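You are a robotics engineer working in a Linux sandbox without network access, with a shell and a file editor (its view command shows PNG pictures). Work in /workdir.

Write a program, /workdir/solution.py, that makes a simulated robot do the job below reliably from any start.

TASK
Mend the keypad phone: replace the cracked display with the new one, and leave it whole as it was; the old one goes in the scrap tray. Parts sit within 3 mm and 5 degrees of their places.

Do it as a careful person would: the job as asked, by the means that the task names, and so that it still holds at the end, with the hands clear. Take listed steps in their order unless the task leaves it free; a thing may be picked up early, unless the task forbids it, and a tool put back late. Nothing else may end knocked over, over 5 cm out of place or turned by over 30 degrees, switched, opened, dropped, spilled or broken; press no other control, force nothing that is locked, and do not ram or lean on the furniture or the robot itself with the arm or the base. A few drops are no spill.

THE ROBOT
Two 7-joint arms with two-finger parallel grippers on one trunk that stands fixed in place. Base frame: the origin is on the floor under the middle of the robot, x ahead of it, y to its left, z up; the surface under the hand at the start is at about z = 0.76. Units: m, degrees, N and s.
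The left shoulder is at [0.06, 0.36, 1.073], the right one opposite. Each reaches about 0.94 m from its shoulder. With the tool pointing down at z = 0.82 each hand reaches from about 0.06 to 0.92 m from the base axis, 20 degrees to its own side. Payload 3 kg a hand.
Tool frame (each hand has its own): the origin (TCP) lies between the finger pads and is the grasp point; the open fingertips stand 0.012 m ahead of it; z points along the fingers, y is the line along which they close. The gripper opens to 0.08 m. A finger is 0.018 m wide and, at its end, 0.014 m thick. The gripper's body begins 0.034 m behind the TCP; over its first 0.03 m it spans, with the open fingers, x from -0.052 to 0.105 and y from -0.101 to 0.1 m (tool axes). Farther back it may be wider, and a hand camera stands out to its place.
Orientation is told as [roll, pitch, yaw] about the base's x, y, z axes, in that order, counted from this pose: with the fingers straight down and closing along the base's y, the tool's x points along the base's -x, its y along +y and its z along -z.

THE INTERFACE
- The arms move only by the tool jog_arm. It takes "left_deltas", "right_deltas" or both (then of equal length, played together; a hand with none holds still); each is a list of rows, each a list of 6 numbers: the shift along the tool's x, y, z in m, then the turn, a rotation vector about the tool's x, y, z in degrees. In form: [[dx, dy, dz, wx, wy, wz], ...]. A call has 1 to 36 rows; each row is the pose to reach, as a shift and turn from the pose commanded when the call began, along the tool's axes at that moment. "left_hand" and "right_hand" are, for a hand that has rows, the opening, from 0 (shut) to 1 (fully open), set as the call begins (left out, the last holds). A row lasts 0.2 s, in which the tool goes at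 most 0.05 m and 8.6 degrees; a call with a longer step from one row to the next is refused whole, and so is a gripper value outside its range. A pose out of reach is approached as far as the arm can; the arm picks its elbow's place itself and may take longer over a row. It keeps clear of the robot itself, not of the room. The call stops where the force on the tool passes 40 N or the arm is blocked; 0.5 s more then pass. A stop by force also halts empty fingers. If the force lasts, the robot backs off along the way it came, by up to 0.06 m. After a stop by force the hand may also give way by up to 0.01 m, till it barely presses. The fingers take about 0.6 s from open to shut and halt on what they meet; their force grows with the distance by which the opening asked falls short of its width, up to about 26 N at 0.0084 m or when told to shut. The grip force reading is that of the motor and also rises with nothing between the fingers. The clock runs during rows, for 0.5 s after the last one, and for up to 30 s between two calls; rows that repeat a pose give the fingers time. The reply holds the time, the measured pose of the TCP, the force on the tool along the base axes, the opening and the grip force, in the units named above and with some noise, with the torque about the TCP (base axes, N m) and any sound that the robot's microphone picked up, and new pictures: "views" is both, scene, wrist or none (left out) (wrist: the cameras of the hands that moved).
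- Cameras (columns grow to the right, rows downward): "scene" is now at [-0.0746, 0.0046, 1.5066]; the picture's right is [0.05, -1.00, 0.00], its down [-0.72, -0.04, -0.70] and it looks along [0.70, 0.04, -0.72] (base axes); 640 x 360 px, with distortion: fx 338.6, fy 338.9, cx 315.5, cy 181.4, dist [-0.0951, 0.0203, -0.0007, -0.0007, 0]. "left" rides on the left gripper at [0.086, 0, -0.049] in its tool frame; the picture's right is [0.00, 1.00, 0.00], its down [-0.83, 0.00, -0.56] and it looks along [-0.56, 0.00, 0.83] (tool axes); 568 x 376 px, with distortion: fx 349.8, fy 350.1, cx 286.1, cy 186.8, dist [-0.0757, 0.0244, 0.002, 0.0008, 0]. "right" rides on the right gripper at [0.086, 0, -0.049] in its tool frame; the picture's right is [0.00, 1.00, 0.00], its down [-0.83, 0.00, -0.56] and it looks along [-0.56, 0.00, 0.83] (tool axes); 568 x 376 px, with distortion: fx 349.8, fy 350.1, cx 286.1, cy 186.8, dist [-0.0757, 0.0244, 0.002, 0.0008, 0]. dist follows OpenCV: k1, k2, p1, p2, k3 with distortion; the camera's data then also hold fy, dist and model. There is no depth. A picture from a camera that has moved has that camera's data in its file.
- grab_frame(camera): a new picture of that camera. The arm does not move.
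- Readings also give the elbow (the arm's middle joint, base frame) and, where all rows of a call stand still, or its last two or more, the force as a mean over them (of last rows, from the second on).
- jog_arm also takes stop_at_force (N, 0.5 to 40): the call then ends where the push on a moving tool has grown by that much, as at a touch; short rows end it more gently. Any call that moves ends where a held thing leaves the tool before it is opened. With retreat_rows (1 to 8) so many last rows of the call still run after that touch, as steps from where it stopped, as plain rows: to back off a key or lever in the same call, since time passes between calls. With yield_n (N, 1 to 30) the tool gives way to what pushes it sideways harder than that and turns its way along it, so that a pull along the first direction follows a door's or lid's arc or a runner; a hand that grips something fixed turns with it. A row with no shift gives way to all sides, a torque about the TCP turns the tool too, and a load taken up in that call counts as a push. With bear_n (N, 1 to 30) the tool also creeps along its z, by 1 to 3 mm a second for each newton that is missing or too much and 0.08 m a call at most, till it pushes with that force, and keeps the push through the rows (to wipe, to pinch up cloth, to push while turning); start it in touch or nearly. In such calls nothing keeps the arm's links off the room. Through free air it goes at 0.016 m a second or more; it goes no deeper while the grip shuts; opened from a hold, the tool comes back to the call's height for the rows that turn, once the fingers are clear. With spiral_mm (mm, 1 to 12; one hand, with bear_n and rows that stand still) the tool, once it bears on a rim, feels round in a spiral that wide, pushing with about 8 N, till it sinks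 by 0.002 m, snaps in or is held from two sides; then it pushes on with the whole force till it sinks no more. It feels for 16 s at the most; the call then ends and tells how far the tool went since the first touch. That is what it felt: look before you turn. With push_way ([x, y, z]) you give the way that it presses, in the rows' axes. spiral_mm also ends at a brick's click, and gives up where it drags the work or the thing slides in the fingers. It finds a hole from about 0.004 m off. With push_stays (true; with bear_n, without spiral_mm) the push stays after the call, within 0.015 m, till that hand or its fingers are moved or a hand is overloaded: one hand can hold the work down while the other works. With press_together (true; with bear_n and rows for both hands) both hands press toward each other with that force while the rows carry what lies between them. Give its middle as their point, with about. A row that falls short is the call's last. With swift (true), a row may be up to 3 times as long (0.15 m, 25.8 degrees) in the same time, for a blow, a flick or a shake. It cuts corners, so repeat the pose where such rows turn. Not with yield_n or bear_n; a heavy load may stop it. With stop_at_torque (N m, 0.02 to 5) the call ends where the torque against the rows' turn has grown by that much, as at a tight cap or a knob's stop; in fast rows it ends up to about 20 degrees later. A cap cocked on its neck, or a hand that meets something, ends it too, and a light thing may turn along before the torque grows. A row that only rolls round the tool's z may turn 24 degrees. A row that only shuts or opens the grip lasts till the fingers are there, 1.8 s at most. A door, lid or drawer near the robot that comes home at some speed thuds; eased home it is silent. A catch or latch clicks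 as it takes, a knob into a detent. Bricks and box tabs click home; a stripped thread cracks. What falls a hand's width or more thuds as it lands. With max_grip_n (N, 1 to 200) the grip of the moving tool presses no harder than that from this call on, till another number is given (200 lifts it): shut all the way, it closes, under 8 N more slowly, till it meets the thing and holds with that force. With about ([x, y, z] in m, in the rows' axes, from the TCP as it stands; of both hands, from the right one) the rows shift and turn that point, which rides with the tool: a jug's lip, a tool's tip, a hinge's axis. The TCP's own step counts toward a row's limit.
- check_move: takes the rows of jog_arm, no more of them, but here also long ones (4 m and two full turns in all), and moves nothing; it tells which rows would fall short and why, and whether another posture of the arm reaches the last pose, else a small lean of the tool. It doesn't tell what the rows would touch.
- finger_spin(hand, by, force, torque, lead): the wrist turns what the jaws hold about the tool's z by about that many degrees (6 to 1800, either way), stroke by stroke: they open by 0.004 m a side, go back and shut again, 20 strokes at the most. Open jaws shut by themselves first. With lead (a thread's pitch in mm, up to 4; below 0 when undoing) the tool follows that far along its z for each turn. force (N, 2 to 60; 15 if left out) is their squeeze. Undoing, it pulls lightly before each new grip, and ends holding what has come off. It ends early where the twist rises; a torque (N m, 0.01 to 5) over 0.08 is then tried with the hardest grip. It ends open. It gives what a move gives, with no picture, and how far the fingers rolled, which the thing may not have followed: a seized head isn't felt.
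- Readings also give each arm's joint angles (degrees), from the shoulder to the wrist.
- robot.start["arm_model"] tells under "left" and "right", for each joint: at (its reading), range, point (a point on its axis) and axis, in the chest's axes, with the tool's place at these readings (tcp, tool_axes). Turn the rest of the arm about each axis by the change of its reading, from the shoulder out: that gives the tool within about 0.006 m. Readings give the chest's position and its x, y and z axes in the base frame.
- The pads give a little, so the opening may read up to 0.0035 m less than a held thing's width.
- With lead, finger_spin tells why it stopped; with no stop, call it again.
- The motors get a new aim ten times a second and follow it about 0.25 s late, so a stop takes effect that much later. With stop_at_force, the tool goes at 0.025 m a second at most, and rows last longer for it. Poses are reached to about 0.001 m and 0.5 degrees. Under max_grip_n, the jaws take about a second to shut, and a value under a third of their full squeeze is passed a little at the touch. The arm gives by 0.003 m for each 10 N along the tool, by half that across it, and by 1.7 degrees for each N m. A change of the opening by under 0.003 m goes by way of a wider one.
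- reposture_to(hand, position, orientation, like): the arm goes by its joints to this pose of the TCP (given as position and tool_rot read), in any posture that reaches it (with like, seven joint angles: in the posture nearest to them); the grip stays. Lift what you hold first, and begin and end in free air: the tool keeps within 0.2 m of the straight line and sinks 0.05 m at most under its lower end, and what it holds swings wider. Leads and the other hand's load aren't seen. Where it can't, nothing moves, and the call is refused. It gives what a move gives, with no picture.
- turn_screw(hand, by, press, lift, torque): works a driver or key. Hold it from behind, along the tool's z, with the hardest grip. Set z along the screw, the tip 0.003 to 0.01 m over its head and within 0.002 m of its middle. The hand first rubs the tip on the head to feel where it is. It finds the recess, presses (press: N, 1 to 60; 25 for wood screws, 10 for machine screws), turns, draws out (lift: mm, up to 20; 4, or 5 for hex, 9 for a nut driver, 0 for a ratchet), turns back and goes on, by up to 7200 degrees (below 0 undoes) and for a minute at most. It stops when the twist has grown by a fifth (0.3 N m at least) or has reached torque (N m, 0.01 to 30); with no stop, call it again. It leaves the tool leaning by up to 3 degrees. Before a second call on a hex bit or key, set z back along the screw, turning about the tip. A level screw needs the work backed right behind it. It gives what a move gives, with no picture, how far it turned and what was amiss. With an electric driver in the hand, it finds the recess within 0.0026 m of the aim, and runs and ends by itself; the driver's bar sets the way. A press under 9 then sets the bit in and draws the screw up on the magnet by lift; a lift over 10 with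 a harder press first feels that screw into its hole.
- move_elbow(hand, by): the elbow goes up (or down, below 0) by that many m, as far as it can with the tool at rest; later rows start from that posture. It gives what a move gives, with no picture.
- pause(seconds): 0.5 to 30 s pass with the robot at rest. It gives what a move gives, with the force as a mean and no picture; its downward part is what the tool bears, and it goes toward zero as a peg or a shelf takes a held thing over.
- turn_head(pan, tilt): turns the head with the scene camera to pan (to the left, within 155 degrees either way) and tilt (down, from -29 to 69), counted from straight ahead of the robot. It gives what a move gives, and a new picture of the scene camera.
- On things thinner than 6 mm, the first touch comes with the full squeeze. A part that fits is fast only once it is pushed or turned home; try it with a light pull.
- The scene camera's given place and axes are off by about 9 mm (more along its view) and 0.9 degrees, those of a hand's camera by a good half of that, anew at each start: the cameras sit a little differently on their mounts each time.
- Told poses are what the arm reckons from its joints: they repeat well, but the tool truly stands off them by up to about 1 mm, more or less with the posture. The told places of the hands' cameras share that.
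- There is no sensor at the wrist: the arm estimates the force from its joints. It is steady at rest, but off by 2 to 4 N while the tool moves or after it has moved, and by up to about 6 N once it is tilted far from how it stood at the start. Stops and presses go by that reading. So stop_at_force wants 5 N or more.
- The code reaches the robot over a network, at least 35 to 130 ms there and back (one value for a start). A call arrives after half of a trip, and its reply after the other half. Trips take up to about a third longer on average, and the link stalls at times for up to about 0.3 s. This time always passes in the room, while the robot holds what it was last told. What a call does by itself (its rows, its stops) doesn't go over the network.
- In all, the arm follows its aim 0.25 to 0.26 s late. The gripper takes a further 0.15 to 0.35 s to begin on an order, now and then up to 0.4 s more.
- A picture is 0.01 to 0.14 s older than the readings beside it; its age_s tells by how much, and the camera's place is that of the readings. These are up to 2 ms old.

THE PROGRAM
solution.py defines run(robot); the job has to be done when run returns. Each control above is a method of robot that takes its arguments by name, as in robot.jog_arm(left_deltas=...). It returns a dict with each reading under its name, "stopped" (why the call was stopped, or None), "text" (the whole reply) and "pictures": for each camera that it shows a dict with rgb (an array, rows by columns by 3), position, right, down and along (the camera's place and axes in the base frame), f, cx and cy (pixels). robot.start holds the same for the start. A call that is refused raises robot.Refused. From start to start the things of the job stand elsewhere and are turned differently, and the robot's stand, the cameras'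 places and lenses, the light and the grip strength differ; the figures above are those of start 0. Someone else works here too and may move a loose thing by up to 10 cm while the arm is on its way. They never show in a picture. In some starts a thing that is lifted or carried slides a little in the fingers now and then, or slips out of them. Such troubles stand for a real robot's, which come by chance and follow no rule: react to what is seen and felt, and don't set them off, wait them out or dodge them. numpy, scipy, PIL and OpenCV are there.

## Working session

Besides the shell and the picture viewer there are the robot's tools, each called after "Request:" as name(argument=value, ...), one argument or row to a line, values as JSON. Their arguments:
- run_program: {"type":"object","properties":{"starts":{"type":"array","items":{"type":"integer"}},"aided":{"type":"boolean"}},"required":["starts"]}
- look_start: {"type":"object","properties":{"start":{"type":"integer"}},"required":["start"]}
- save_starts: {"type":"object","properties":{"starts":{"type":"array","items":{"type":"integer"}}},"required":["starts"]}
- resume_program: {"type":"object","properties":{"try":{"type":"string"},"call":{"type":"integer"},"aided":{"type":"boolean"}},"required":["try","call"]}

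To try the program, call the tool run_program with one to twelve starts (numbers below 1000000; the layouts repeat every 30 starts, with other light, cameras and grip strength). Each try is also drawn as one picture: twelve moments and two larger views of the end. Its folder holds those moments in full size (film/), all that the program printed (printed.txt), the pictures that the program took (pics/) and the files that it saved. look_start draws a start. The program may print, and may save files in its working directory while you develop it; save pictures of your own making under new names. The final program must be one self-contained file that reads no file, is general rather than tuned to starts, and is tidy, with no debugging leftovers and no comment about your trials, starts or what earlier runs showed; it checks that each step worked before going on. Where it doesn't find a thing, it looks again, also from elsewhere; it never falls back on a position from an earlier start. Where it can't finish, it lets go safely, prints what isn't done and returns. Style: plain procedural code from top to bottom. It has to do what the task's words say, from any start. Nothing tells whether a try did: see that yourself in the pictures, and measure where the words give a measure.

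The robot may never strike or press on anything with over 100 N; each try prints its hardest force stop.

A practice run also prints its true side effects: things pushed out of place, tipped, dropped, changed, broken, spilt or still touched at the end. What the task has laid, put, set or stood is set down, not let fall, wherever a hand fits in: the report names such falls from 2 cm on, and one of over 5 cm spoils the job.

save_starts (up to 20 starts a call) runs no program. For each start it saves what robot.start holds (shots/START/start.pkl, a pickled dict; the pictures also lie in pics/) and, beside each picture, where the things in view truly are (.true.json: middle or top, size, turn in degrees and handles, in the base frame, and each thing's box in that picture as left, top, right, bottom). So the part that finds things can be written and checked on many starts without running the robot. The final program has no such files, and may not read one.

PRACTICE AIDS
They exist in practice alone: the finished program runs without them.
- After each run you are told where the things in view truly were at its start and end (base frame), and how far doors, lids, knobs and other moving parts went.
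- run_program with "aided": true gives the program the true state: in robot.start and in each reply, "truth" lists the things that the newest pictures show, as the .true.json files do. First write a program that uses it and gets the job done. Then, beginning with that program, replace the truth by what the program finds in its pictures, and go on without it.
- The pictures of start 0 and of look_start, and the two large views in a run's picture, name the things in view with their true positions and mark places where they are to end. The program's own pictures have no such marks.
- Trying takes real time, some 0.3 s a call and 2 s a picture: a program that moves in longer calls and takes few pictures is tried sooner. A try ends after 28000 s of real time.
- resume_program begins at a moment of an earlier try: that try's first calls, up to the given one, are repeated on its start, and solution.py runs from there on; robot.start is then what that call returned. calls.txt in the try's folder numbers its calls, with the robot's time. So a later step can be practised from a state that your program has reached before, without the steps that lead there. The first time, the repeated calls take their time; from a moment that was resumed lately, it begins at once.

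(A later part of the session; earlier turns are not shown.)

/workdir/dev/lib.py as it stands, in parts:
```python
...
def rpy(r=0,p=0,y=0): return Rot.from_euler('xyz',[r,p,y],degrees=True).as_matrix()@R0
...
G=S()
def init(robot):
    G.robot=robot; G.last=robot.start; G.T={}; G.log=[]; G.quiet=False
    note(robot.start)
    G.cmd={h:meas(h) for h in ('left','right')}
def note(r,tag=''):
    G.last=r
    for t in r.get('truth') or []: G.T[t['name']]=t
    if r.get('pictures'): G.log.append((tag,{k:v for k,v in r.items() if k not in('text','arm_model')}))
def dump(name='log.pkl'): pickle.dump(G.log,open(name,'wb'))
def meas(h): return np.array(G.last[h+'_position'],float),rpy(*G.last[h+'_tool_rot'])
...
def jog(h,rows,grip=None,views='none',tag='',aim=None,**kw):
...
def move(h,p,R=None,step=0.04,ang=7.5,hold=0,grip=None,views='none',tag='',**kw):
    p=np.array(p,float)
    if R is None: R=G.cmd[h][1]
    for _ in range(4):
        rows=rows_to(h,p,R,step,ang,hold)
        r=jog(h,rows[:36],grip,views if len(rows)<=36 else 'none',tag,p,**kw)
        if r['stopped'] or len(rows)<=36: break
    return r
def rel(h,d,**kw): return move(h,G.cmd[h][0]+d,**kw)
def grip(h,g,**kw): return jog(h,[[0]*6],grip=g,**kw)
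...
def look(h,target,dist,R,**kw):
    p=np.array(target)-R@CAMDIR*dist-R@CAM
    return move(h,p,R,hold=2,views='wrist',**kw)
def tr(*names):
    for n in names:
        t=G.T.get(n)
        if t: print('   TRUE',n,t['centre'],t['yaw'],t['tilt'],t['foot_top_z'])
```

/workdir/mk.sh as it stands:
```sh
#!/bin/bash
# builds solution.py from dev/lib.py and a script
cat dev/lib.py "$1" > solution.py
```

View /workdir/m2.png

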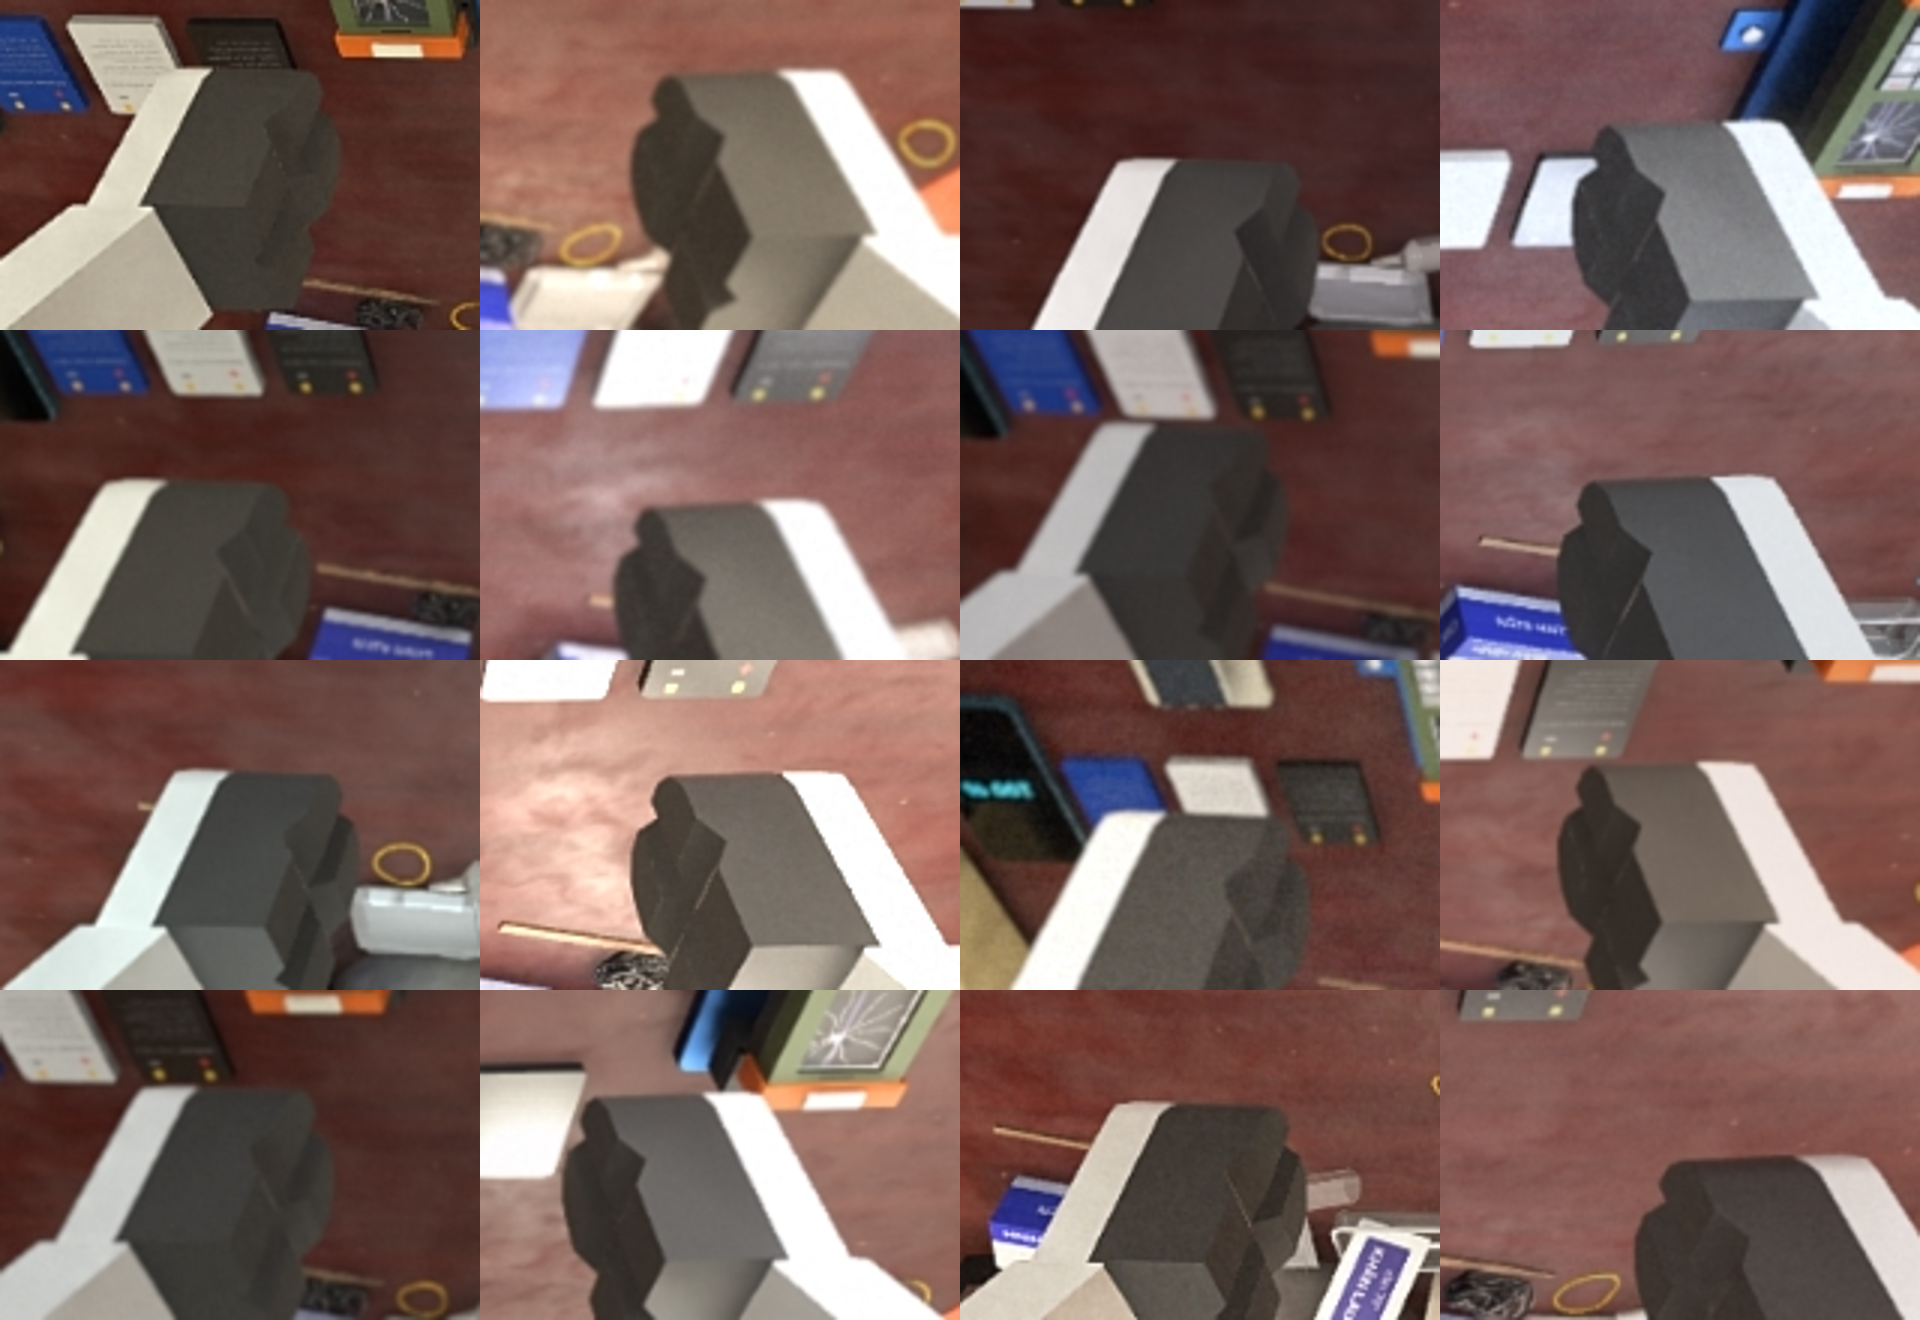

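```bash
cd /workdir; cat > dev/a1.py <<'E'
SH={'left':np.array([0.06,0.36,1.073]),'right':np.array([0.06,-0.36,1.073])}
def T_(p,R=np.eye(3)):
    T=np.eye(4); T[:3,:3]=R; T[:3,3]=p; return T
def flat(x,y,z,yaw=0): return T_([x,y,z],Rot.from_euler('z',yaw,degrees=True).as_matrix())
def stretch(h,T):
    z=T[:3,2]; v=T[:3,3]-0.207*z-SH[h]; a=v@z
    return np.hypot(np.linalg.norm(v-a*z)-0.088,a)
# dx of the grip in the phone, foot z, tip over foot, width, centre->grip
P={'plain bumper':(-0.062,0.785,0.006,0.059,0),'torch bumper':(0.061,0.785,0.006,0.059,0),'front shell':(0,0.7892,0.0018,0.054,0),
'keypad':(-0.030,0.7907,0.0025,0.044,0),'steel bezel':(0.026,0.792,0.001,0.044,0.0045),'cracked display':(0.026,0.7907,0.0023,0.04,0),'new display':(0.026,0.7907,0.0023,0.04,0)}
def hold(name,lean): return T_([0,0,P[name][2]+0.009*np.sin(np.radians(lean))*0.7],np.eye(3))@T_([0,0,0],rpy(0,-lean,0))@T_([0,0,-0.012])
def leanfor(h,name,*Ts):
    for l in range(0,15):
        if all(stretch(h,T@hold(name,l))<0.714 for T in Ts): return l
def go(h,T,dz=0,dx=0,**kw): return move(h,T[:3,3]+[dx,0,dz],T[:3,:3],**kw)
def true(name):
    t=G.T[name]; T=flat(t['centre'][0],t['centre'][1],t['foot_top_z'][0],t['yaw']+90)
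    return T@T_([P[name][4] if name in P else 0,0,0])
def inhand(h,name):
    t=G.T[name]; p,R=meas(h); print('   in hand',np.round((np.array(t['centre'])-p)*1000,1),t['yaw'],t['tilt'],G.last[h+'_finger_gap'])
def pick(h,name,lean,T=None):
    g=(P[name][3]+0.012)/0.08
    for i in range(4):
        T1=T if T is not None else true(name)
        A=T1@hold(name,lean); zc=max(0.828,A[2,3]+0.03)
        go(h,A,zc-A[2,3],hold=2,grip=g,views='wrist',tag='hover '+name)
        if T is not None or np.linalg.norm(true(name)[:3,3]-T1[:3,3])<0.002: break
        print('!!! MOVED',name,T1[:3,3],true(name)[:3,3])
    go(h,A,step=0.015,hold=2,stop_at_force=8,views='wrist',tag='at '+name)
    tr(name)
    grip(h,0)
    go(h,A,0.008,step=0.003); inhand(h,name)
    go(h,A,0.807-T1[2,3],step=0.01,hold=2,views='wrist',tag='held '+name); inhand(h,name)
    if G.last[h+'_finger_gap']<0.03: raise Exception('lost '+name)
    return hold(name,lean)
def put(h,name,H,T,seat=False,dx=0):
    A=T@H
    go(h,A,0.807-T[2,3],dx,hold=2,views='wrist',tag='over '+name); inhand(h,name)
    if G.last[h+'_finger_gap']<0.03: raise Exception('lost '+name)
    if not seat: go(h,A,0.008,step=0.015,hold=1); inhand(h,name)
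    go(h,A,-0.004,dx,step=0.002,hold=2,stop_at_force=5,views='wrist',tag='down '+name); inhand(h,name)
    if seat: rel(h,[-dx,0,-0.003],step=0.001,hold=2,tag='press')
    grip(h,(P[name][3]+0.008)/0.08)
    go(h,A,max(0.828-A[2,3],0.03),step=0.015,hold=2,views='wrist',tag='left '+name); tr(name)
    print('   error',np.round((true(name)[:3,3]-T[:3,3])*1000,1))
PARK={'left':[0.45,0.38,1.02],'right':[0.45,-0.38,1.02]}
def park(h):
    rel(h,[0,0,0.06]) if G.cmd[h][0][2]<0.9 else 0
    move(h,PARK[h],rpy())
def job(robot):
    h='left'
    px,py,_=G.T['front shell']['centre']
    for hh in ('right','left'):
        move(hh,PARK[hh],rpy(),hold=2,grip=1,views='wrist',tag='fingers open')
        jog(hh,[[0]*6]*5,grip=0.3,views='wrist',tag='fingers near')
        if hh=='right': grip(hh,1)
    note(robot.turn_head(pan=float(np.degrees(np.arctan2(py,px+0.07))),tilt=45),'head')
    print('leaflet',G.T.get('leaflet'))
    move(h,[px-0.1,py,0.95],rpy(),grip=1)
    for yaw,d in ((0,0.26),(-40,0.2),(40,0.2),(0,0.18)):
        look(h,[px-0.01,py,0.795],d,rpy(0,0,yaw),tag='calib')
    spots={'plain bumper':(-0.185,0.14),'torch bumper':(-0.12,0.14),'front shell':(-0.155,0.235),'keypad':(-0.185,0.33),'steel bezel':(-0.115,0.33)}
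    seat={n:flat(px+v[0],py,v[1]) for n,v in P.items()}
    lean={n:leanfor(h,n,seat[n]) for n in P}; print(lean)
    for n,(ox,oy) in spots.items():
        print('=====',n)
        H=pick(h,n,lean[n],seat[n]); put(h,n,H,flat(px+ox,py+oy,0.76))
    n='cracked display'; print('=====',n)
    def traypose():
        t=G.T['scrap tray']; return flat(t['centre'][0],t['centre'][1],0.764,(t['yaw']+90+55)%90-55)
    def looktray(h):
        for i in range(3):
            T=traypose()
            R=rpy(0,0,-30 if h=='left' else 20)
            look(h,T[:3,3],0.24,R,tag='tray')
            if np.linalg.norm(traypose()[:3,3]-T[:3,3])<0.003: break
            print('!!! MOVED tray',T[:3,3],traypose()[:3,3])
        return traypose()
    T=looktray(h)
    H=pick(h,n,lean[n],seat[n])
    if stretch(h,T@H)>0.714:
        print('relay')
        put(h,n,H,flat(px-0.17,py-0.0,0.76)); park(h); h='right'
        T=looktray(h); H=pick(h,n,leanfor(h,n,true(n)))
    go(h,T@H,0.807-T[2,3],hold=2,views='wrist',tag='over tray')
    if np.linalg.norm(traypose()[:3,3]-T[:3,3])>0.003: print('!!! MOVED tray late',T[:3,3],traypose()[:3,3]); T=traypose()
    put(h,n,H,T)
    n='new display'; print('=====',n)
    if leanfor('left',n,true(n)) is None or leanfor('left',n,true(n))>6:
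        print('relay')
        if h=='left': park(h); h='right'
        look(h,true(n)[:3,3],0.2,rpy(),tag='rest')
        H=pick(h,n,0); put(h,n,H,flat(px-0.17,py-0.0,0.76))
    if h=='right': park(h); h='left'
    look(h,true(n)[:3,3],0.2,rpy(),tag='rest')
    H=pick(h,n,leanfor(h,n,true(n),seat[n])); put(h,n,H,seat[n],True)
    for n in ('steel bezel','keypad','front shell','torch bumper','plain bumper'):
        print('=====',n)
        H=pick(h,n,lean[n]); put(h,n,H,seat[n],True,{'torch bumper':0.001,'plain bumper':-0.001}.get(n,0))
    look(h,[px-0.01,py,0.795],0.18,rpy(),tag='final')
    park(h)
def run(robot):
    init(robot); G.quiet=True
    try: job(robot)
    except Exception as e:
        import traceback; print('!!! FAIL',traceback.format_exc()[-400:])
        note(robot.grab_frame(camera='scene'),'fail')
    dump()
E
./mk.sh dev/a1.py
```

```text
(no output)
```

Request:
run_program(
  starts=[1,2,3,17],
  aided=true,
)

```text
start 1: the program ran to its end; ended at 124 s after 68 calls; force stops 0; side effects: none; picture: runs/010_start1/film.png
truly, at the start (base frame, m): new display middle [0.71, -0.017, 0.776], turned -76.0 degrees; steel bezel middle [0.812, 0.095, 0.794], turned -90.0 degrees; keypad middle [0.76, 0.095, 0.796], turned -90.0 degrees; phone chassis middle [0.79, 0.095, 0.786], turned -90.0 degrees; front shell middle [0.79, 0.095, 0.794], turned -90.0 degrees; torch bumper middle [0.851, 0.095, 0.795], turned -90.0 degrees; plain bumper middle [0.728, 0.095, 0.794], turned -90.0 degrees; cracked display middle [0.816, 0.095, 0.793], turned -90.0 degrees; scrap top [0.727, -0.185, 0.764], turned -81.0 degrees; scrap tray middle [0.727, -0.185, 0.77], turned -81.0 degrees; leaflet middle [0.832, 0.402, 0.862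], turned -85.0 degrees; charging plug middle [0.773, -0.28, 0.763], turned -90.0 degrees; charging cable middle [0.741, -0.363, 0.763]; display rest middle [0.71, -0.017, 0.766], turned -76.0 degrees
truly, at the end (base frame, m): new display middle [0.71, -0.017, 0.776], turned -76.0 degrees; keypad middle [0.604, 0.424, 0.765], turned -90.0 degrees; phone chassis middle [0.79, 0.095, 0.786], turned -90.0 degrees; front shell middle [0.635, 0.33, 0.765], turned -90.0 degrees; torch bumper middle [0.67, 0.234, 0.77], turned -90.0 degrees; plain bumper middle [0.605, 0.235, 0.768], turned -90.0 degrees; cracked display middle [0.816, 0.095, 0.793], turned -90.0 degrees; scrap top [0.727, -0.185, 0.764], turned -81.0 degrees; spare battery middle [0.915, -0.01, 0.763], turned -90.0 degrees; display rest middle [0.71, -0.017, 0.766], turned -76.0 degrees; spare battery middle [0.915, -0.075, 0.763], turned -90.0 degrees; spare battery middle [0.915, -0.14, 0.763], turned -90.0 degrees; scrap tray middle [0.727, -0.185, 0.77], turned -81.0 degrees; phone with a flat battery middle [0.9, -0.21, 0.764], turned 90.0 degrees; charging plug middle [0.773, -0.28, 0.763], turned -90.0 degrees; charging cable middle [0.741, -0.363, 0.763]
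.8] -90.0 0 0.0429
left keypad t92.8 [0.605 0.425 0.828] at [0.6048, 0.4247, 0.8282] [0.2, -0.1, -0.2] F [-0.3, -0.3, -2.1] gap 0.0519 0.1  
   TRUE keypad [0.604, 0.424, 0.765] -90.0 0 [0.76, 0.77]
   error [-1. -1.  0.]
===== steel bezel
hover steel bezel t95.8 [0.8158 0.095  0.8351] at [0.8158, 0.0948, 0.8347] [0.2, -0.9, 0.2] F [1.6, 0.1, -1.5] gap 0.0558 0.1  
at steel bezel t98.0 [0.8158 0.095  0.8051] at [0.8157, 0.0951, 0.8048] [0.2, -1.0, 0.2] F [-0.7, 0.2, -0.7] gap 0.0558 0.2  
   TRUE steel bezel [0.812, 0.095, 0.794] -90.0 0 [0.792, 0.797]
   in hand [ -3.8   0.1 -10.9] -90.0 0 0.0429
held steel bezel t102.1 [0.8158 0.095  0.8201] at [0.8158, 0.0953, 0.8199] [0.2, -1.0, 0.2] F [0.1, 0.6, -2.3] gap 0.0429 29.4  
   in hand [ -3.8  -0.3 -10.9] -90.0 0 0.0429
over steel bezel t105.0 [0.6748 0.425  0.8201] at [0.6721, 0.4198, 0.8194] [-0.1, -0.7, -0.5] F [-6.4, -14.1, 0.6] gap 0.0429 29.3  
   in hand [ -4.1   0.2 -10.4] -91.0 0 0.0429
   in hand [ -3.2  -0.1 -11.1] -91.0 8 0.0429
down steel bezel t107.8 [0.6748 0.425  0.7691] at [0.6742, 0.4214, 0.7876] [0.4, -4.3, -0.7] F [-4.4, -4.6, 0.1] gap 0.0429 28.9 TOUCH 
   in hand [ -3.2  -0.4 -11.6] -91.0 9 0.0429
left steel bezel t111.4 [0.6748 0.425  0.828 ] at [0.6736, 0.4221, 0.8273] [0.2, -3.6, -0.3] F [0.7, 0.9, -2.6] gap 0.0519 0.0  
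   TRUE steel bezel [0.67, 0.422, 0.764] -92.0 3 [0.76, 0.768]
   error [-0.5 -3.2  0. ]
===== cracked display
tray t115.5 [ 0.6845 -0.1604  0.9132] at [0.6747, -0.1634, 0.9078] [2.0, -2.1, -30.4] F [0.3, 0.1, 0.0] gap 0.0519 0.2  
hover cracked display t118.1 [0.8158 0.095  0.8351] at [0.8117, 0.0916, 0.8387] [0.4, -3.7, -0.5] F [0.6, 1.3, -2.1] gap 0.0519 0.0  
at cracked display t120.3 [0.8158 0.095  0.8051] at [0.8128, 0.0914, 0.8082] [0.4, -3.7, -0.5] F [0.1, -0.2, 1.4] gap 0.0519 0.0  
   TRUE cracked display [0.816, 0.095, 0.793] -90.0 0 [0.791, 0.796]
   in hand [  3.2   3.7 -23.3] -90.0 0 0.0
held cracked display t124.0 [0.8158 0.095  0.8214] at [0.8115, 0.0911, 0.8241] [0.4, -3.7, -0.5] F [0.5, -0.1, -0.2] gap 0.0 21.6  
   in hand [  4.5   3.9 -31.1] -90.0 0 0.0
!!! FAIL Traceback (most recent call last):
  File "solution.py", line 163, in run
    try: job(robot)
         ~~~^^^^^^^
  File "solution.py", line 139, in job
    H=pick(h,n,lean[n],seat[n])
  File "solution.py", line 93, in pick
    if G.last[h+'_finger_gap']<0.03: raise Exception('lost '+name)
                                     ^^^^^^^^^^^^^^^^^^^^^^^^^^^^^
Exception: lost cracked display

start 2: the program ran to its end; ended at 263 s after 137 calls; force stops 0; side effects: none; picture: runs/010_start2/film.png
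truly, at the start (base frame, m): new display middle [0.664, 0.05, 0.776], turned -73.0 degrees; steel bezel middle [0.762, 0.145, 0.794], turned -90.0 degrees; keypad middle [0.71, 0.145, 0.796], turned -90.0 degrees; phone chassis middle [0.74, 0.145, 0.786], turned -90.0 degrees; front shell middle [0.74, 0.145, 0.794], turned -90.0 degrees; torch bumper middle [0.801, 0.145, 0.795], turned -90.0 degrees; plain bumper middle [0.678, 0.145, 0.794], turned -90.0 degrees; cracked display middle [0.766, 0.145, 0.793], turned -90.0 degrees; scrap top [0.626, -0.134, 0.764], turned -86.0 degrees; scrap tray middle [0.626, -0.134, 0.77], turned -86.0 degrees; charging cable middle [0.691, -0.313, 0.763]; charging plug middle [0.723, -0.23, 0.763], turned -90.0 degrees; phone with a flat battery middle [0.85, -0.16, 0.764], turned 90.0 degrees; bench charger middle [0.79, -0.46, 0.777], turned -90.0 degrees; display rest middle [0.664, 0.05, 0.766], turned -73.0 degrees; spare battery middle [0.865, -0.09, 0.763], turned -90.0 degrees
truly, at the end (base frame, m): new display middle [0.765, 0.145, 0.793], turned -90.0 degrees; steel bezel middle [0.761, 0.145, 0.794], turned -90.0 degrees; keypad middle [0.709, 0.145, 0.796], turned -90.0 degrees; phone chassis middle [0.74, 0.145, 0.786], turned -90.0 degrees; front shell middle [0.74, 0.145, 0.794], turned -90.0 degrees; torch bumper middle [0.801, 0.145, 0.796], turned -90.0 degrees; plain bumper middle [0.662, 0.146, 0.79], turned -90.0 degrees; cracked display middle [0.626, -0.134, 0.766], turned -86.0 degrees; scrap top [0.626, -0.134, 0.764], turned -86.0 degrees; charging cable middle [0.691, -0.313, 0.763]; scrap tray middle [0.626, -0.134, 0.77], turned -86.0 degrees; charging plug middle [0.723, -0.23, 0.763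], turned -90.0 degrees; leaflet middle [0.783, 0.556, 0.862], turned -86.0 degrees; bench charger middle [0.79, -0.46, 0.777], turned -90.0 degrees
285, 0.8295] [0.0, -0.1, -0.3] F [-1.1, -0.2, 2.3] gap 0.0714 0.0  
at torch bumper t223.8 [0.62  0.285 0.778] at [0.6217, 0.2848, 0.7795] [0.0, -0.1, -0.2] F [0.0, -0.2, 2.9] gap 0.0714 0.0  
   TRUE torch bumper [0.62, 0.285, 0.77] -90.0 0 [0.76, 0.779]
   in hand [ -1.6  -0.4 -10.2] -90.0 0 0.0586
held torch bumper t228.6 [0.62  0.285 0.825] at [0.6217, 0.2853, 0.8263] [0.0, -0.1, -0.3] F [1.0, -1.5, 0.6] gap 0.0586 22.9  
   in hand [ -1.7  -0.3 -10.3] -90.0 0 0.0586
over torch bumper t230.8 [0.802 0.145 0.825] at [0.8026, 0.1438, 0.8258] [0.0, -0.1, -0.3] F [-1.4, 1.0, 2.3] gap 0.0586 22.8  
   in hand [-1.6  0.2 -9.8] -90.0 0 0.0586
down torch bumper t233.6 [0.802 0.145 0.799] at [0.8031, 0.144, 0.8086] [0.0, -0.1, -0.2] F [0.4, -0.8, 2.4] gap 0.0586 23.2 TOUCH 
   in hand [-2.1  0.  -9.6] -90.0 0 0.0586
press t235.5 [0.801  0.145  0.8056] at [0.8029, 0.1442, 0.8084] [0.1, -0.3, -0.3] F [0.8, -1.2, 6.0] gap 0.0586 23.2  
left torch bumper t238.5 [0.801 0.145 0.833] at [0.802, 0.1438, 0.8327] [0.0, 0.2, -0.3] F [0.5, 0.4, 0.6] gap 0.0666 0.0  
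   TRUE torch bumper [0.801, 0.145, 0.796] -90.0 0 [0.786, 0.806]
   error [0. 0. 1.]
===== plain bumper
hover plain bumper t241.1 [0.555 0.285 0.828] at [0.5564, 0.2851, 0.8283] [0.0, 0.2, -0.3] F [-0.2, 0.4, 1.9] gap 0.0707 0.0  
at plain bumper t244.2 [0.555 0.285 0.778] at [0.5573, 0.2851, 0.7784] [0.0, 0.2, -0.3] F [0.1, 0.1, 1.0] gap 0.0707 0.1  
   TRUE plain bumper [0.555, 0.285, 0.768] -90.0 0 [0.76, 0.777]
   in hand [-2.3  0.1 -8.7] -90.0 0 0.0586
held plain bumper t248.7 [0.555 0.285 0.825] at [0.5566, 0.2849, 0.8251] [0.1, 0.2, -0.3] F [0.2, -0.9, 2.0] gap 0.0586 23.2  
   in hand [-2.6  0.1 -9.1] -90.0 0 0.0586
over plain bumper t250.7 [0.677 0.145 0.825] at [0.6779, 0.1448, 0.8249] [0.0, 0.2, -0.3] F [-0.3, -0.6, 0.7] gap 0.0586 23.3  
   in hand [-1.9  0.2 -8.9] -90.0 0 0.0586
down plain bumper t252.7 [0.677 0.145 0.799] at [0.678, 0.1446, 0.8167] [0.1, 0.2, -0.3] F [1.7, -1.2, 3.2] gap 0.0586 23.0 TOUCH 
   in hand [-2.   0.4 -8.7] -90.0 0 0.0586
press t254.5 [0.678  0.145  0.8137] at [0.6786, 0.1446, 0.8166] [0.3, 0.1, -0.2] F [-1.6, -0.4, 7.6] gap 0.0586 23.1  
left plain bumper t257.4 [0.678 0.145 0.833] at [0.6793, 0.1445, 0.8332] [-0.1, 0.1, -0.2] F [-0.3, -0.6, 1.2] gap 0.0666 0.0  
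   TRUE plain bumper [0.662, 0.146, 0.79] -90.0 90 [0.784, 0.796]
   error [-16.   1.  -1.]
final t258.8 [0.7147 0.145  0.8947] at [0.7159, 0.1448, 0.895] [-0.1, 0.1, -0.2] F [-1.3, -0.7, 0.6] gap 0.0666 0.0

start 3: the program ran to its end; ended at 269 s after 137 calls; force stops 0; side effects: none; picture: runs/010_start3/film.png
truly, at the start (base frame, m): new display middle [0.758, -0.023, 0.776], turned -70.0 degrees; keypad middle [0.71, 0.095, 0.796], turned -90.0 degrees; phone chassis middle [0.74, 0.095, 0.786], turned -90.0 degrees; front shell middle [0.74, 0.095, 0.794], turned -90.0 degrees; torch bumper middle [0.801, 0.095, 0.795], turned -90.0 degrees; plain bumper middle [0.678, 0.095, 0.794], turned -90.0 degrees; cracked display middle [0.766, 0.095, 0.793], turned -90.0 degrees; scrap top [0.61, -0.044, 0.764], turned -92.0 degrees; charging plug middle [0.723, -0.28, 0.763], turned -90.0 degrees; charging cable middle [0.691, -0.363, 0.763]; scrap tray middle [0.61, -0.044, 0.77], turned -92.0 degrees; leaflet middle [0.799, 0.399, 0.862], turned -97.0 degrees; phone with a flat battery middle [0.85, -0.21, 0.764], turned 90.0 degrees; display rest middle [0.758, -0.023, 0.766], turned -70.0 degrees; spare battery middle [0.865, -0.14, 0.763], turned -90.0 degrees; bench charger middle [0.79, -0.51, 0.777], turned -90.0 degrees
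truly, at the end (base frame, m): new display middle [0.766, 0.095, 0.793], turned -90.0 degrees; steel bezel middle [0.762, 0.095, 0.794], turned -90.0 degrees; keypad middle [0.71, 0.094, 0.796], turned -90.0 degrees; phone chassis middle [0.74, 0.095, 0.786], turned -90.0 degrees; front shell middle [0.74, 0.095, 0.794], turned -90.0 degrees; torch bumper middle [0.801, 0.095, 0.795], turned -90.0 degrees; plain bumper middle [0.655, 0.095, 0.789], turned -91.0 degrees; cracked display middle [0.611, -0.045, 0.766], turned -92.0 degrees; scrap top [0.61, -0.044, 0.764], turned -92.0 degrees; charging cable middle [0.691, -0.363, 0.763]; charging plug middle [0.723, -0.28, 0.763], turned -90.0 degrees; leaflet middle [0.81, 0.532, 0.862], turned -125.0 degrees; bench charger middle [0.79, -0.51, 0.777], turned -90.0 degrees
, 0.2] F [1.6, 1.3, -2.4] gap 0.0714 0.2  
at torch bumper t227.4 [0.619 0.235 0.778] at [0.6204, 0.2346, 0.7777] [0.0, -0.2, 0.2] F [0.4, -0.4, -0.7] gap 0.0714 0.1  
   TRUE torch bumper [0.619, 0.235, 0.77] -90.0 0 [0.76, 0.779]
   in hand [-1.7 -0.3 -6.1] -90.0 2 0.0588
held torch bumper t232.1 [0.619 0.235 0.825] at [0.6202, 0.2343, 0.8246] [0.0, -0.2, 0.2] F [0.5, -0.1, -1.5] gap 0.0588 28.3  
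   in hand [-1.2 -0.3 -6.6] -90.0 2 0.0588
over torch bumper t234.5 [0.802 0.095 0.825] at [0.8038, 0.0942, 0.8258] [0.0, -0.2, 0.2] F [-0.1, 0.0, -0.5] gap 0.0588 28.2  
   in hand [-1.8 -0.2 -6.8] -90.0 2 0.0588
down torch bumper t238.3 [0.802 0.095 0.799] at [0.803, 0.0944, 0.8015] [-0.5, -0.2, 0.2] F [-2.8, 0.4, -1.4] gap 0.0588 27.9 TOUCH ['heard: snap']
   in hand [-2.   0.6 -6.5] -90.0 1 0.0588
press t240.2 [0.801  0.095  0.7985] at [0.8026, 0.0945, 0.8013] [-0.6, -0.2, 0.1] F [-5.3, 1.9, 3.6] gap 0.0588 28.2  
left torch bumper t243.7 [0.801 0.095 0.833] at [0.8025, 0.0942, 0.8333] [-0.4, -0.1, 0.0] F [1.1, -0.4, -0.9] gap 0.0668 0.0  
   TRUE torch bumper [0.801, 0.095, 0.795] -90.0 0 [0.785, 0.805]
   error [0. 0. 0.]
===== plain bumper
hover plain bumper t246.3 [0.555 0.235 0.828] at [0.5561, 0.2338, 0.8266] [-0.4, -0.1, 0.5] F [0.4, -0.8, -0.5] gap 0.0708 0.0  
at plain bumper t249.4 [0.555 0.235 0.778] at [0.5565, 0.2332, 0.7769] [-0.4, -0.1, 0.5] F [-0.3, -1.0, -0.8] gap 0.0708 0.0  
   TRUE plain bumper [0.555, 0.235, 0.768] -90.0 0 [0.76, 0.777]
   in hand [-2.  -0.5 -6.9] -90.0 1 0.0588
held plain bumper t254.1 [0.555 0.235 0.825] at [0.5558, 0.2334, 0.8239] [-0.4, -0.1, 0.0] F [1.1, 0.8, -1.8] gap 0.0588 27.8  
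   in hand [-1.8 -0.4 -6.9] -90.0 1 0.0588
over plain bumper t256.1 [0.677 0.095 0.825] at [0.6785, 0.0938, 0.8252] [-0.4, -0.1, 0.0] F [1.8, 0.5, -1.7] gap 0.0588 27.6  
   in hand [-1.5  0.2 -7.2] -90.0 1 0.0588
down plain bumper t258.5 [0.677 0.095 0.799] at [0.6786, 0.0931, 0.8145] [-0.1, -0.1, 0.1] F [1.0, -0.1, -0.8] gap 0.0588 27.9 TOUCH 
   in hand [-1.6 -0.1 -6.5] -90.0 1 0.0588
press t260.3 [0.678  0.095  0.8115] at [0.6792, 0.0932, 0.8144] [0.2, -0.1, 0.3] F [-3.1, 1.0, 6.8] gap 0.0588 27.9  
left plain bumper t263.7 [0.678 0.095 0.833] at [0.6796, 0.0943, 0.833] [-0.3, -0.2, 0.3] F [1.6, -1.1, -0.6] gap 0.0668 0.1  
   TRUE plain bumper [0.655, 0.095, 0.789] -91.0 117 [0.78, 0.799]
   error [-23.   0.  -5.]
final t265.2 [0.7147 0.095  0.8947] at [0.7158, 0.0949, 0.8946] [-0.3, -0.2, 0.3] F [0.5, -0.2, -2.4] gap 0.0668 0.0

start 17: the program ran to its end; ended at 189 s after 105 calls; force stops 0; side effects: none; picture: runs/010_start17/film.png
truly, at the start (base frame, m): new display middle [0.761, -0.123, 0.776], turned -87.0 degrees; steel bezel middle [0.762, 0.045, 0.794], turned -90.0 degrees; keypad middle [0.71, 0.045, 0.796], turned -90.0 degrees; phone chassis middle [0.74, 0.045, 0.786], turned -90.0 degrees; front shell middle [0.74, 0.045, 0.794], turned -90.0 degrees; torch bumper middle [0.801, 0.045, 0.795], turned -90.0 degrees; plain bumper middle [0.678, 0.045, 0.794], turned -90.0 degrees; cracked display middle [0.766, 0.045, 0.793], turned -90.0 degrees; scrap top [0.618, -0.076, 0.764], turned -23.0 degrees; scrap tray middle [0.618, -0.076, 0.77], turned -23.0 degrees; display rest middle [0.761, -0.123, 0.766], turned -87.0 degrees; charging plug middle [0.723, -0.33, 0.763], turned -90.0 degrees; phone with a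 flat battery middle [0.85, -0.26, 0.764], turned 90.0 degrees; charging cable middle [0.691, -0.413, 0.763]; spare battery middle [0.865, -0.19, 0.763], turned -90.0 degrees; spare battery middle [0.865, -0.125, 0.763], turned -90.0 degrees
truly, at the end (base frame, m): new display middle [0.766, 0.044, 0.793], turned -90.0 degrees; steel bezel middle [0.655, 0.468, 0.762], turned -90.0 degrees; keypad middle [0.555, 0.375, 0.765], turned -90.0 degrees; phone chassis middle [0.74, 0.045, 0.786], turned -90.0 degrees; front shell middle [0.585, 0.277, 0.765], turned -90.0 degrees; torch bumper middle [0.62, 0.185, 0.77], turned -90.0 degrees; plain bumper middle [0.555, 0.185, 0.768], turned -90.0 degrees; cracked display middle [0.618, -0.077, 0.766], turned -113.0 degrees; scrap top [0.618, -0.076, 0.764], turned -23.0 degrees; leaflet middle [0.794, 0.459, 0.862], turned -101.0 degrees; charging cable middle [0.691, -0.413, 0.763]; finger cot box middle [0.99, 0.344, 0.778], turned -61.0 degrees; charging plug middle [0.723, -0.33, 0.763], turned -90.0 degrees; scrap tray middle [0.618, -0.076, 0.77], turned -23.0 degrees
 new display t152.9 [0.57  0.045 0.828] at [0.5707, 0.0449, 0.8279] [0.1, 0.0, -0.2] F [-0.8, 0.0, 3.2] gap 0.0477 0.1  
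   TRUE new display [0.57, 0.045, 0.763] -90.0 0 [0.76, 0.765]
   error [0. 0. 0.]
rest t159.8 [0.5434 0.045  0.8762] at [0.5431, 0.0439, 0.8759] [0.0, -0.1, 0.1] F [-0.8, 0.3, -0.9] gap 0.0477 0.1  
hover new display t161.1 [0.57  0.045 0.828] at [0.57, 0.0438, 0.8277] [0.0, -0.1, 0.1] F [1.4, 0.2, -0.9] gap 0.0518 0.0  
at new display t164.3 [0.57   0.045  0.7743] at [0.5698, 0.0441, 0.7743] [0.0, -0.1, 0.1] F [1.3, 0.5, 1.6] gap 0.0518 0.0  
   TRUE new display [0.57, 0.045, 0.763] -90.0 0 [0.76, 0.765]
   in hand [  0.3  -0.2 -11.7] -90.0 0 0.0388
held new display t168.8 [0.57   0.045  0.8213] at [0.5699, 0.0441, 0.8208] [0.0, -0.1, 0.1] F [1.2, -0.4, -0.4] gap 0.0388 36.1  
   in hand [  0.1  -0.1 -11.8] -90.0 0 0.0388
over new display t170.8 [0.766  0.045  0.8213] at [0.7662, 0.0444, 0.8213] [0.0, -0.1, 0.1] F [-0.6, 0.5, 0.2] gap 0.0388 36.5  
   in hand [ -0.2  -0.4 -12.3] -90.0 0 0.0388
down new display t173.5 [0.766 0.045 0.801] at [0.7662, 0.0444, 0.8056] [0.0, -0.1, 0.1] F [0.1, 1.1, 0.7] gap 0.0388 36.5 TOUCH 
   in hand [ -0.2  -0.4 -11.6] -90.0 0 0.0388
press t175.3 [0.766  0.045  0.8026] at [0.7661, 0.0445, 0.8052] [0.0, -0.2, 0.1] F [-2.5, 2.3, 5.7] gap 0.0388 35.9  
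left new display t178.4 [0.766 0.045 0.835] at [0.7659, 0.0443, 0.835] [0.0, -0.1, 0.1] F [1.1, 0.5, -1.1] gap 0.0477 0.2  
   TRUE new display [0.766, 0.044, 0.793] -90.0 0 [0.791, 0.796]
   error [ 0.  -1.   0.3]
===== steel bezel
hover steel bezel t181.2 [0.6255 0.375  0.828 ] at [0.6251, 0.3744, 0.828] [0.0, -0.1, 0.1] F [0.7, -0.8, 0.3] gap 0.0559 0.1  
at steel bezel t184.3 [0.6255 0.375  0.773 ] at [0.6251, 0.3743, 0.7725] [0.0, -0.1, 0.1] F [-0.3, -0.8, 1.9] gap 0.0559 0.1  
   TRUE steel bezel [0.655, 0.468, 0.762] -90.0 0 [0.76, 0.764]
   in hand [ 29.7  94.1 -18.7] -90.0 0 0.0
held steel bezel t188.6 [0.6255 0.375  0.82  ] at [0.6248, 0.3738, 0.8194] [0.0, -0.1, 0.1] F [-0.5, -0.1, -1.0] gap 0.0 26.0  
   in hand [ 30.2  94.2 -57.4] -90.0 0 0.0
!!! FAIL line 163, in run
    try: job(robot)
         ~~~^^^^^^^
  File "solution.py", line 158, in job
    H=pick(h,n,lean[n]); put(h,n,H,seat[n],True,{'torch bumper':0.001,'plain bumper':-0.001}.get(n,0))
  File "solution.py", line 93, in pick
    if G.last[h+'_finger_gap']<0.03: raise Exception('lost '+name)
                                     ^^^^^^^^^^^^^^^^^^^^^^^^^^^^^
Exception: lost steel bezel
```

```bash
cd /workdir; for d in $(ls -d runs/* | tail -4); do echo $d; ls $d; grep -E '!!!|error|relay|reach|leaflet|Exception' $d/printed.txt | cut -c1-200; done
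```

```text
runs/010_start1
calls.txt
film
film.png
log.pkl
pics
printed.txt
solution.py
leaflet {'name': 'leaflet', 'centre': [0.832, 0.402, 0.862], 'size': [0.32, 0.158, 0.205], 'yaw': -85.0, 'tilt': 0, 'foot_top_z': [0.76, 0.965]}
   error [ 0. -0.  0.]
   error [ 0. -1.  0.]
   error [0. 0. 0.]
   error [-1. -1.  0.]
   error [-0.5 -3.2  0. ]
!!! FAIL Traceback (most recent call last):
    if G.last[h+'_finger_gap']<0.03: raise Exception('lost '+name)
Exception: lost cracked display
runs/010_start17
calls.txt
film
film.png
log.pkl
pics
printed.txt
solution.py
leaflet {'name': 'leaflet', 'centre': [0.794, 0.459, 0.862], 'size': [0.32, 0.158, 0.205], 'yaw': -101.0, 'tilt': 0, 'foot_top_z': [0.76, 0.965]}
   error [0. 0. 0.]
   error [0. 0. 0.]
   error [ 0. -3.  0.]
   error [0. 0. 0.]
   error [0.5 0.  0. ]
   error [ 0. -1.  0.]
relay
   error [0. 0. 0.]
   error [ 0.  -1.   0.3]
!!! FAIL line 163, in run
    if G.last[h+'_finger_gap']<0.03: raise Exception('lost '+name)
Exception: lost steel bezel
runs/010_start2
calls.txt
film
film.png
log.pkl
pics
printed.txt
solution.py
leaflet {'name': 'leaflet', 'centre': [0.783, 0.556, 0.862], 'size': [0.32, 0.158, 0.205], 'yaw': -86.0, 'tilt': 0, 'foot_top_z': [0.76, 0.965]}
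   error [ 0. -0.  0.]
   error [ 0. -0.  0.]
   error [ 0. -2.  0.]
   error [0. 0. 0.]
   error [-0.5  0.   0. ]
   error [0. 0. 0.]
   error [-1.   0.   0.3]
   error [-0.5  0.   0. ]
   error [-2.   0.  -0.7]
   error [ 0.   0.  -0.2]
   error [0. 0. 1.]
   error [-16.   1.  -1.]
runs/010_start3
calls.txt
film
film.png
log.pkl
pics
printed.txt
solution.py
leaflet {'name': 'leaflet', 'centre': [0.799, 0.399, 0.862], 'size': [0.32, 0.158, 0.205], 'yaw': -97.0, 'tilt': 0, 'foot_top_z': [0.76, 0.965]}
   error [ 0. -0.  0.]
   error [-1. -0.  0.]
   error [0. 0. 0.]
   error [-1. -0.  0.]
   error [-0.5  1.   0. ]
   error [ 1. -1.  0.]
   error [0.  0.  0.3]
   error [0.5 0.  0. ]
   error [ 0.  -1.   0.3]
   error [ 0.   0.  -0.2]
   error [0. 0. 0.]
   error [-23.   0.  -5.]
```

```bash
cd /workdir; cat > dev/hist.py <<'E'
import pickle,sys,numpy as np
for d in sys.argv[2:]:
    L=pickle.load(open(d+'/log.pkl','rb')); last={}
    print(d)
    for tag,r in L:
        for t in r.get('truth') or []:
            if t['name'] in sys.argv[1].split(','):
                k=(t['centre'],t['yaw'],t['tilt'])
                if last.get(t['name'],(0,))[0]!=k: print('  ',r['time_s'],tag,t['name'],k,'last seen',last.get(t['name'],(0,0))[1],'hand',r['left_position'])
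                last[t['name']]=(k,r['time_s'])
E
python3 dev/hist.py 'leaflet,steel bezel' runs/010_start17 runs/010_start3 | cut -c1-200; ls runs/010_start1/film
```

```text
runs/010_start17
   0.0  steel bezel ([0.762, 0.045, 0.794], -90.0, 0) last seen 0 hand [0.609, 0.335, 1.1089]
   2.4 fingers open leaflet ([0.794, 0.459, 0.862], -101.0, 0) last seen 0 hand [0.6091, 0.3352, 1.109]
   99.8 held steel bezel steel bezel ([0.761, 0.045, 0.809], -90.0, 0) last seen 95.9 hand [0.7657, 0.0458, 0.8197]
   102.6 over steel bezel steel bezel ([0.62, 0.375, 0.81], -90.0, 0) last seen 99.8 hand [0.6246, 0.3752, 0.8199]
   105.9 down steel bezel steel bezel ([0.621, 0.375, 0.762], -90.0, 0) last seen 102.6 hand [0.6252, 0.3755, 0.7725]
   184.3 at steel bezel steel bezel ([0.655, 0.468, 0.762], -90.0, 0) last seen 181.2 hand [0.6251, 0.3743, 0.7725]
00_0s.png
01_12s.png
02_23s.png
03_34s.png
04_47s.png
05_57s.png
06_69s.png
07_82s.png
08_96s.png
09_106s.png
10_122s.png
11_124s.pngTraceback (most recent call last):
  File "/workdir/dev/hist.py", line 10, in <module>
    last[t['name']]=(k,r['time_s'])
                       ~^^^^^^^^^^
KeyError: 'time_s'
```

View /workdir/runs/010_start1/film.png

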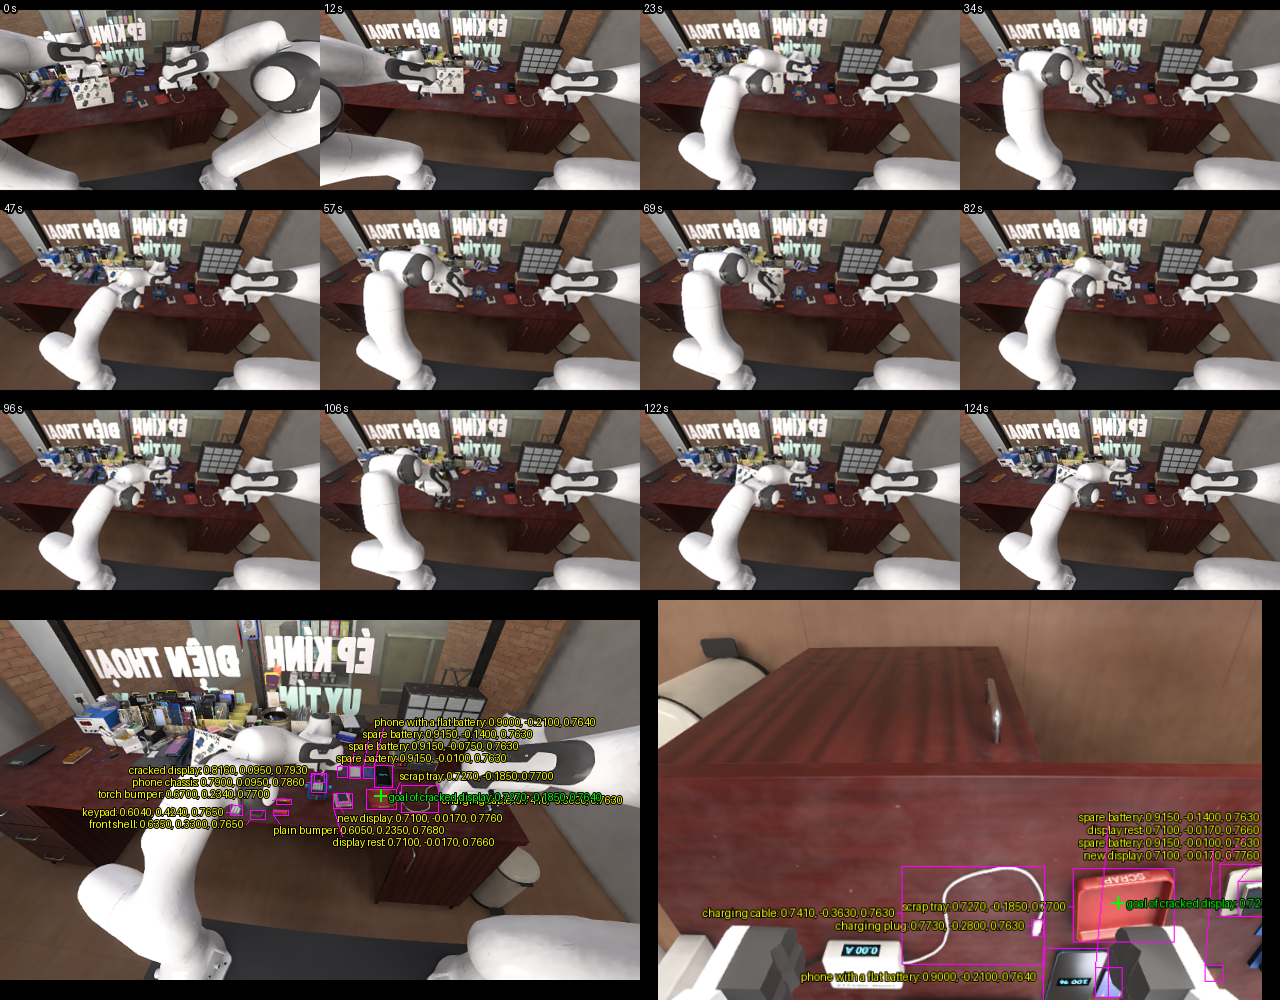

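```bash
cd /workdir; sed -i 's/    for tag,r in L:/    for tag,r in L:\n        if "time_s" not in r: continue/' dev/hist.py; python3 dev/hist.py 'leaflet' runs/010_start1 runs/010_start3 runs/010_start2 | cut -c1-200; cat > dev/getpics.py <<'E'
import pickle,sys,numpy as np,cv2
# getpics.py out cols scale run:tagprefix[:k] ...
out,cols,sc=sys.argv[1],int(sys.argv[2]),float(sys.argv[3]); ims=[]; cache={}
for a in sys.argv[4:]:
    crop=None
    if '@' in a: a,c=a.split('@'); crop=list(map(int,c.split(',')))
    d,tag,*k=a.split(':')
    if d not in cache: cache[d]=pickle.load(open('runs/'+d+'/log.pkl','rb'))
    m=[(t,r) for t,r in cache[d] if t.startswith(tag)]
    if k: m=[m[int(i)] for i in k[0].split(',')]
    for t,r in m:
        for cam,p in r['pictures'].items():
            im=p['rgb'] if cam=='scene' else p['rgb'][::-1,::-1]
            if crop: im=im[crop[1]:crop[3],crop[0]:crop[2]]
            im=cv2.resize(np.ascontiguousarray(im[...,::-1]),None,fx=sc,fy=sc,interpolation=cv2.INTER_CUBIC)
            cv2.putText(im,f"{d[4:]} {t} {r.get('time_s')}",(3,im.shape[0]-6),0,0.5,(0,255,255),1); ims.append(im)
h=max(i.shape[0] for i in ims); w=max(i.shape[1] for i in ims)
W=np.zeros((h*((len(ims)+cols-1)//cols),w*cols,3),np.uint8)
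for i,im in enumerate(ims): W[h*(i//cols):h*(i//cols)+im.shape[0],w*(i%cols):w*(i%cols)+im.shape[1]]=im
cv2.imwrite(out,W)
E
python3 dev/getpics.py m2.png 3 1.0 "010_start17:hover steel:1" "010_start17:at steel:1" 010_start17:head 010_start17:calib "010_start17:tray:0" "010_start17:over tray" 010_start17:rest "010_start17:hover new:0"
```

```text
runs/010_start1
   0.0  leaflet ([0.832, 0.402, 0.862], -85.0, 0) last seen 0 hand [0.6296, 0.3034, 1.0973]
   105.0 over steel bezel leaflet ([0.817, 0.563, 0.862], -115.0, 0) last seen 102.1 hand [0.6721, 0.4198, 0.8194]
   107.8 down steel bezel leaflet ([0.821, 0.562, 0.862], -114.0, 0) last seen 105.0 hand [0.6742, 0.4214, 0.7876]
   111.4 left steel bezel leaflet ([0.82, 0.563, 0.862], -114.0, 0) last seen 107.8 hand [0.6736, 0.4221, 0.8273]
runs/010_start3
   0.0  leaflet ([0.799, 0.399, 0.862], -97.0, 0) last seen 0 hand [0.4949, 0.3098, 1.0136]
   105.9 over steel bezel leaflet ([0.796, 0.535, 0.862], -130.0, 0) last seen 103.1 hand [0.6244, 0.4254, 0.8196]
   109.5 down steel bezel leaflet ([0.809, 0.532, 0.862], -126.0, 0) last seen 105.9 hand [0.6245, 0.4255, 0.7732]
   167.8 held steel bezel leaflet ([0.81, 0.532, 0.862], -125.0, 0) last seen 163.0 hand [0.6256, 0.4257, 0.8182]
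runs/010_start2
   8.1 fingers open leaflet ([0.783, 0.556, 0.862], -86.0, 0) last seen 0 hand [0.4497, 0.3803, 1.0199]
```

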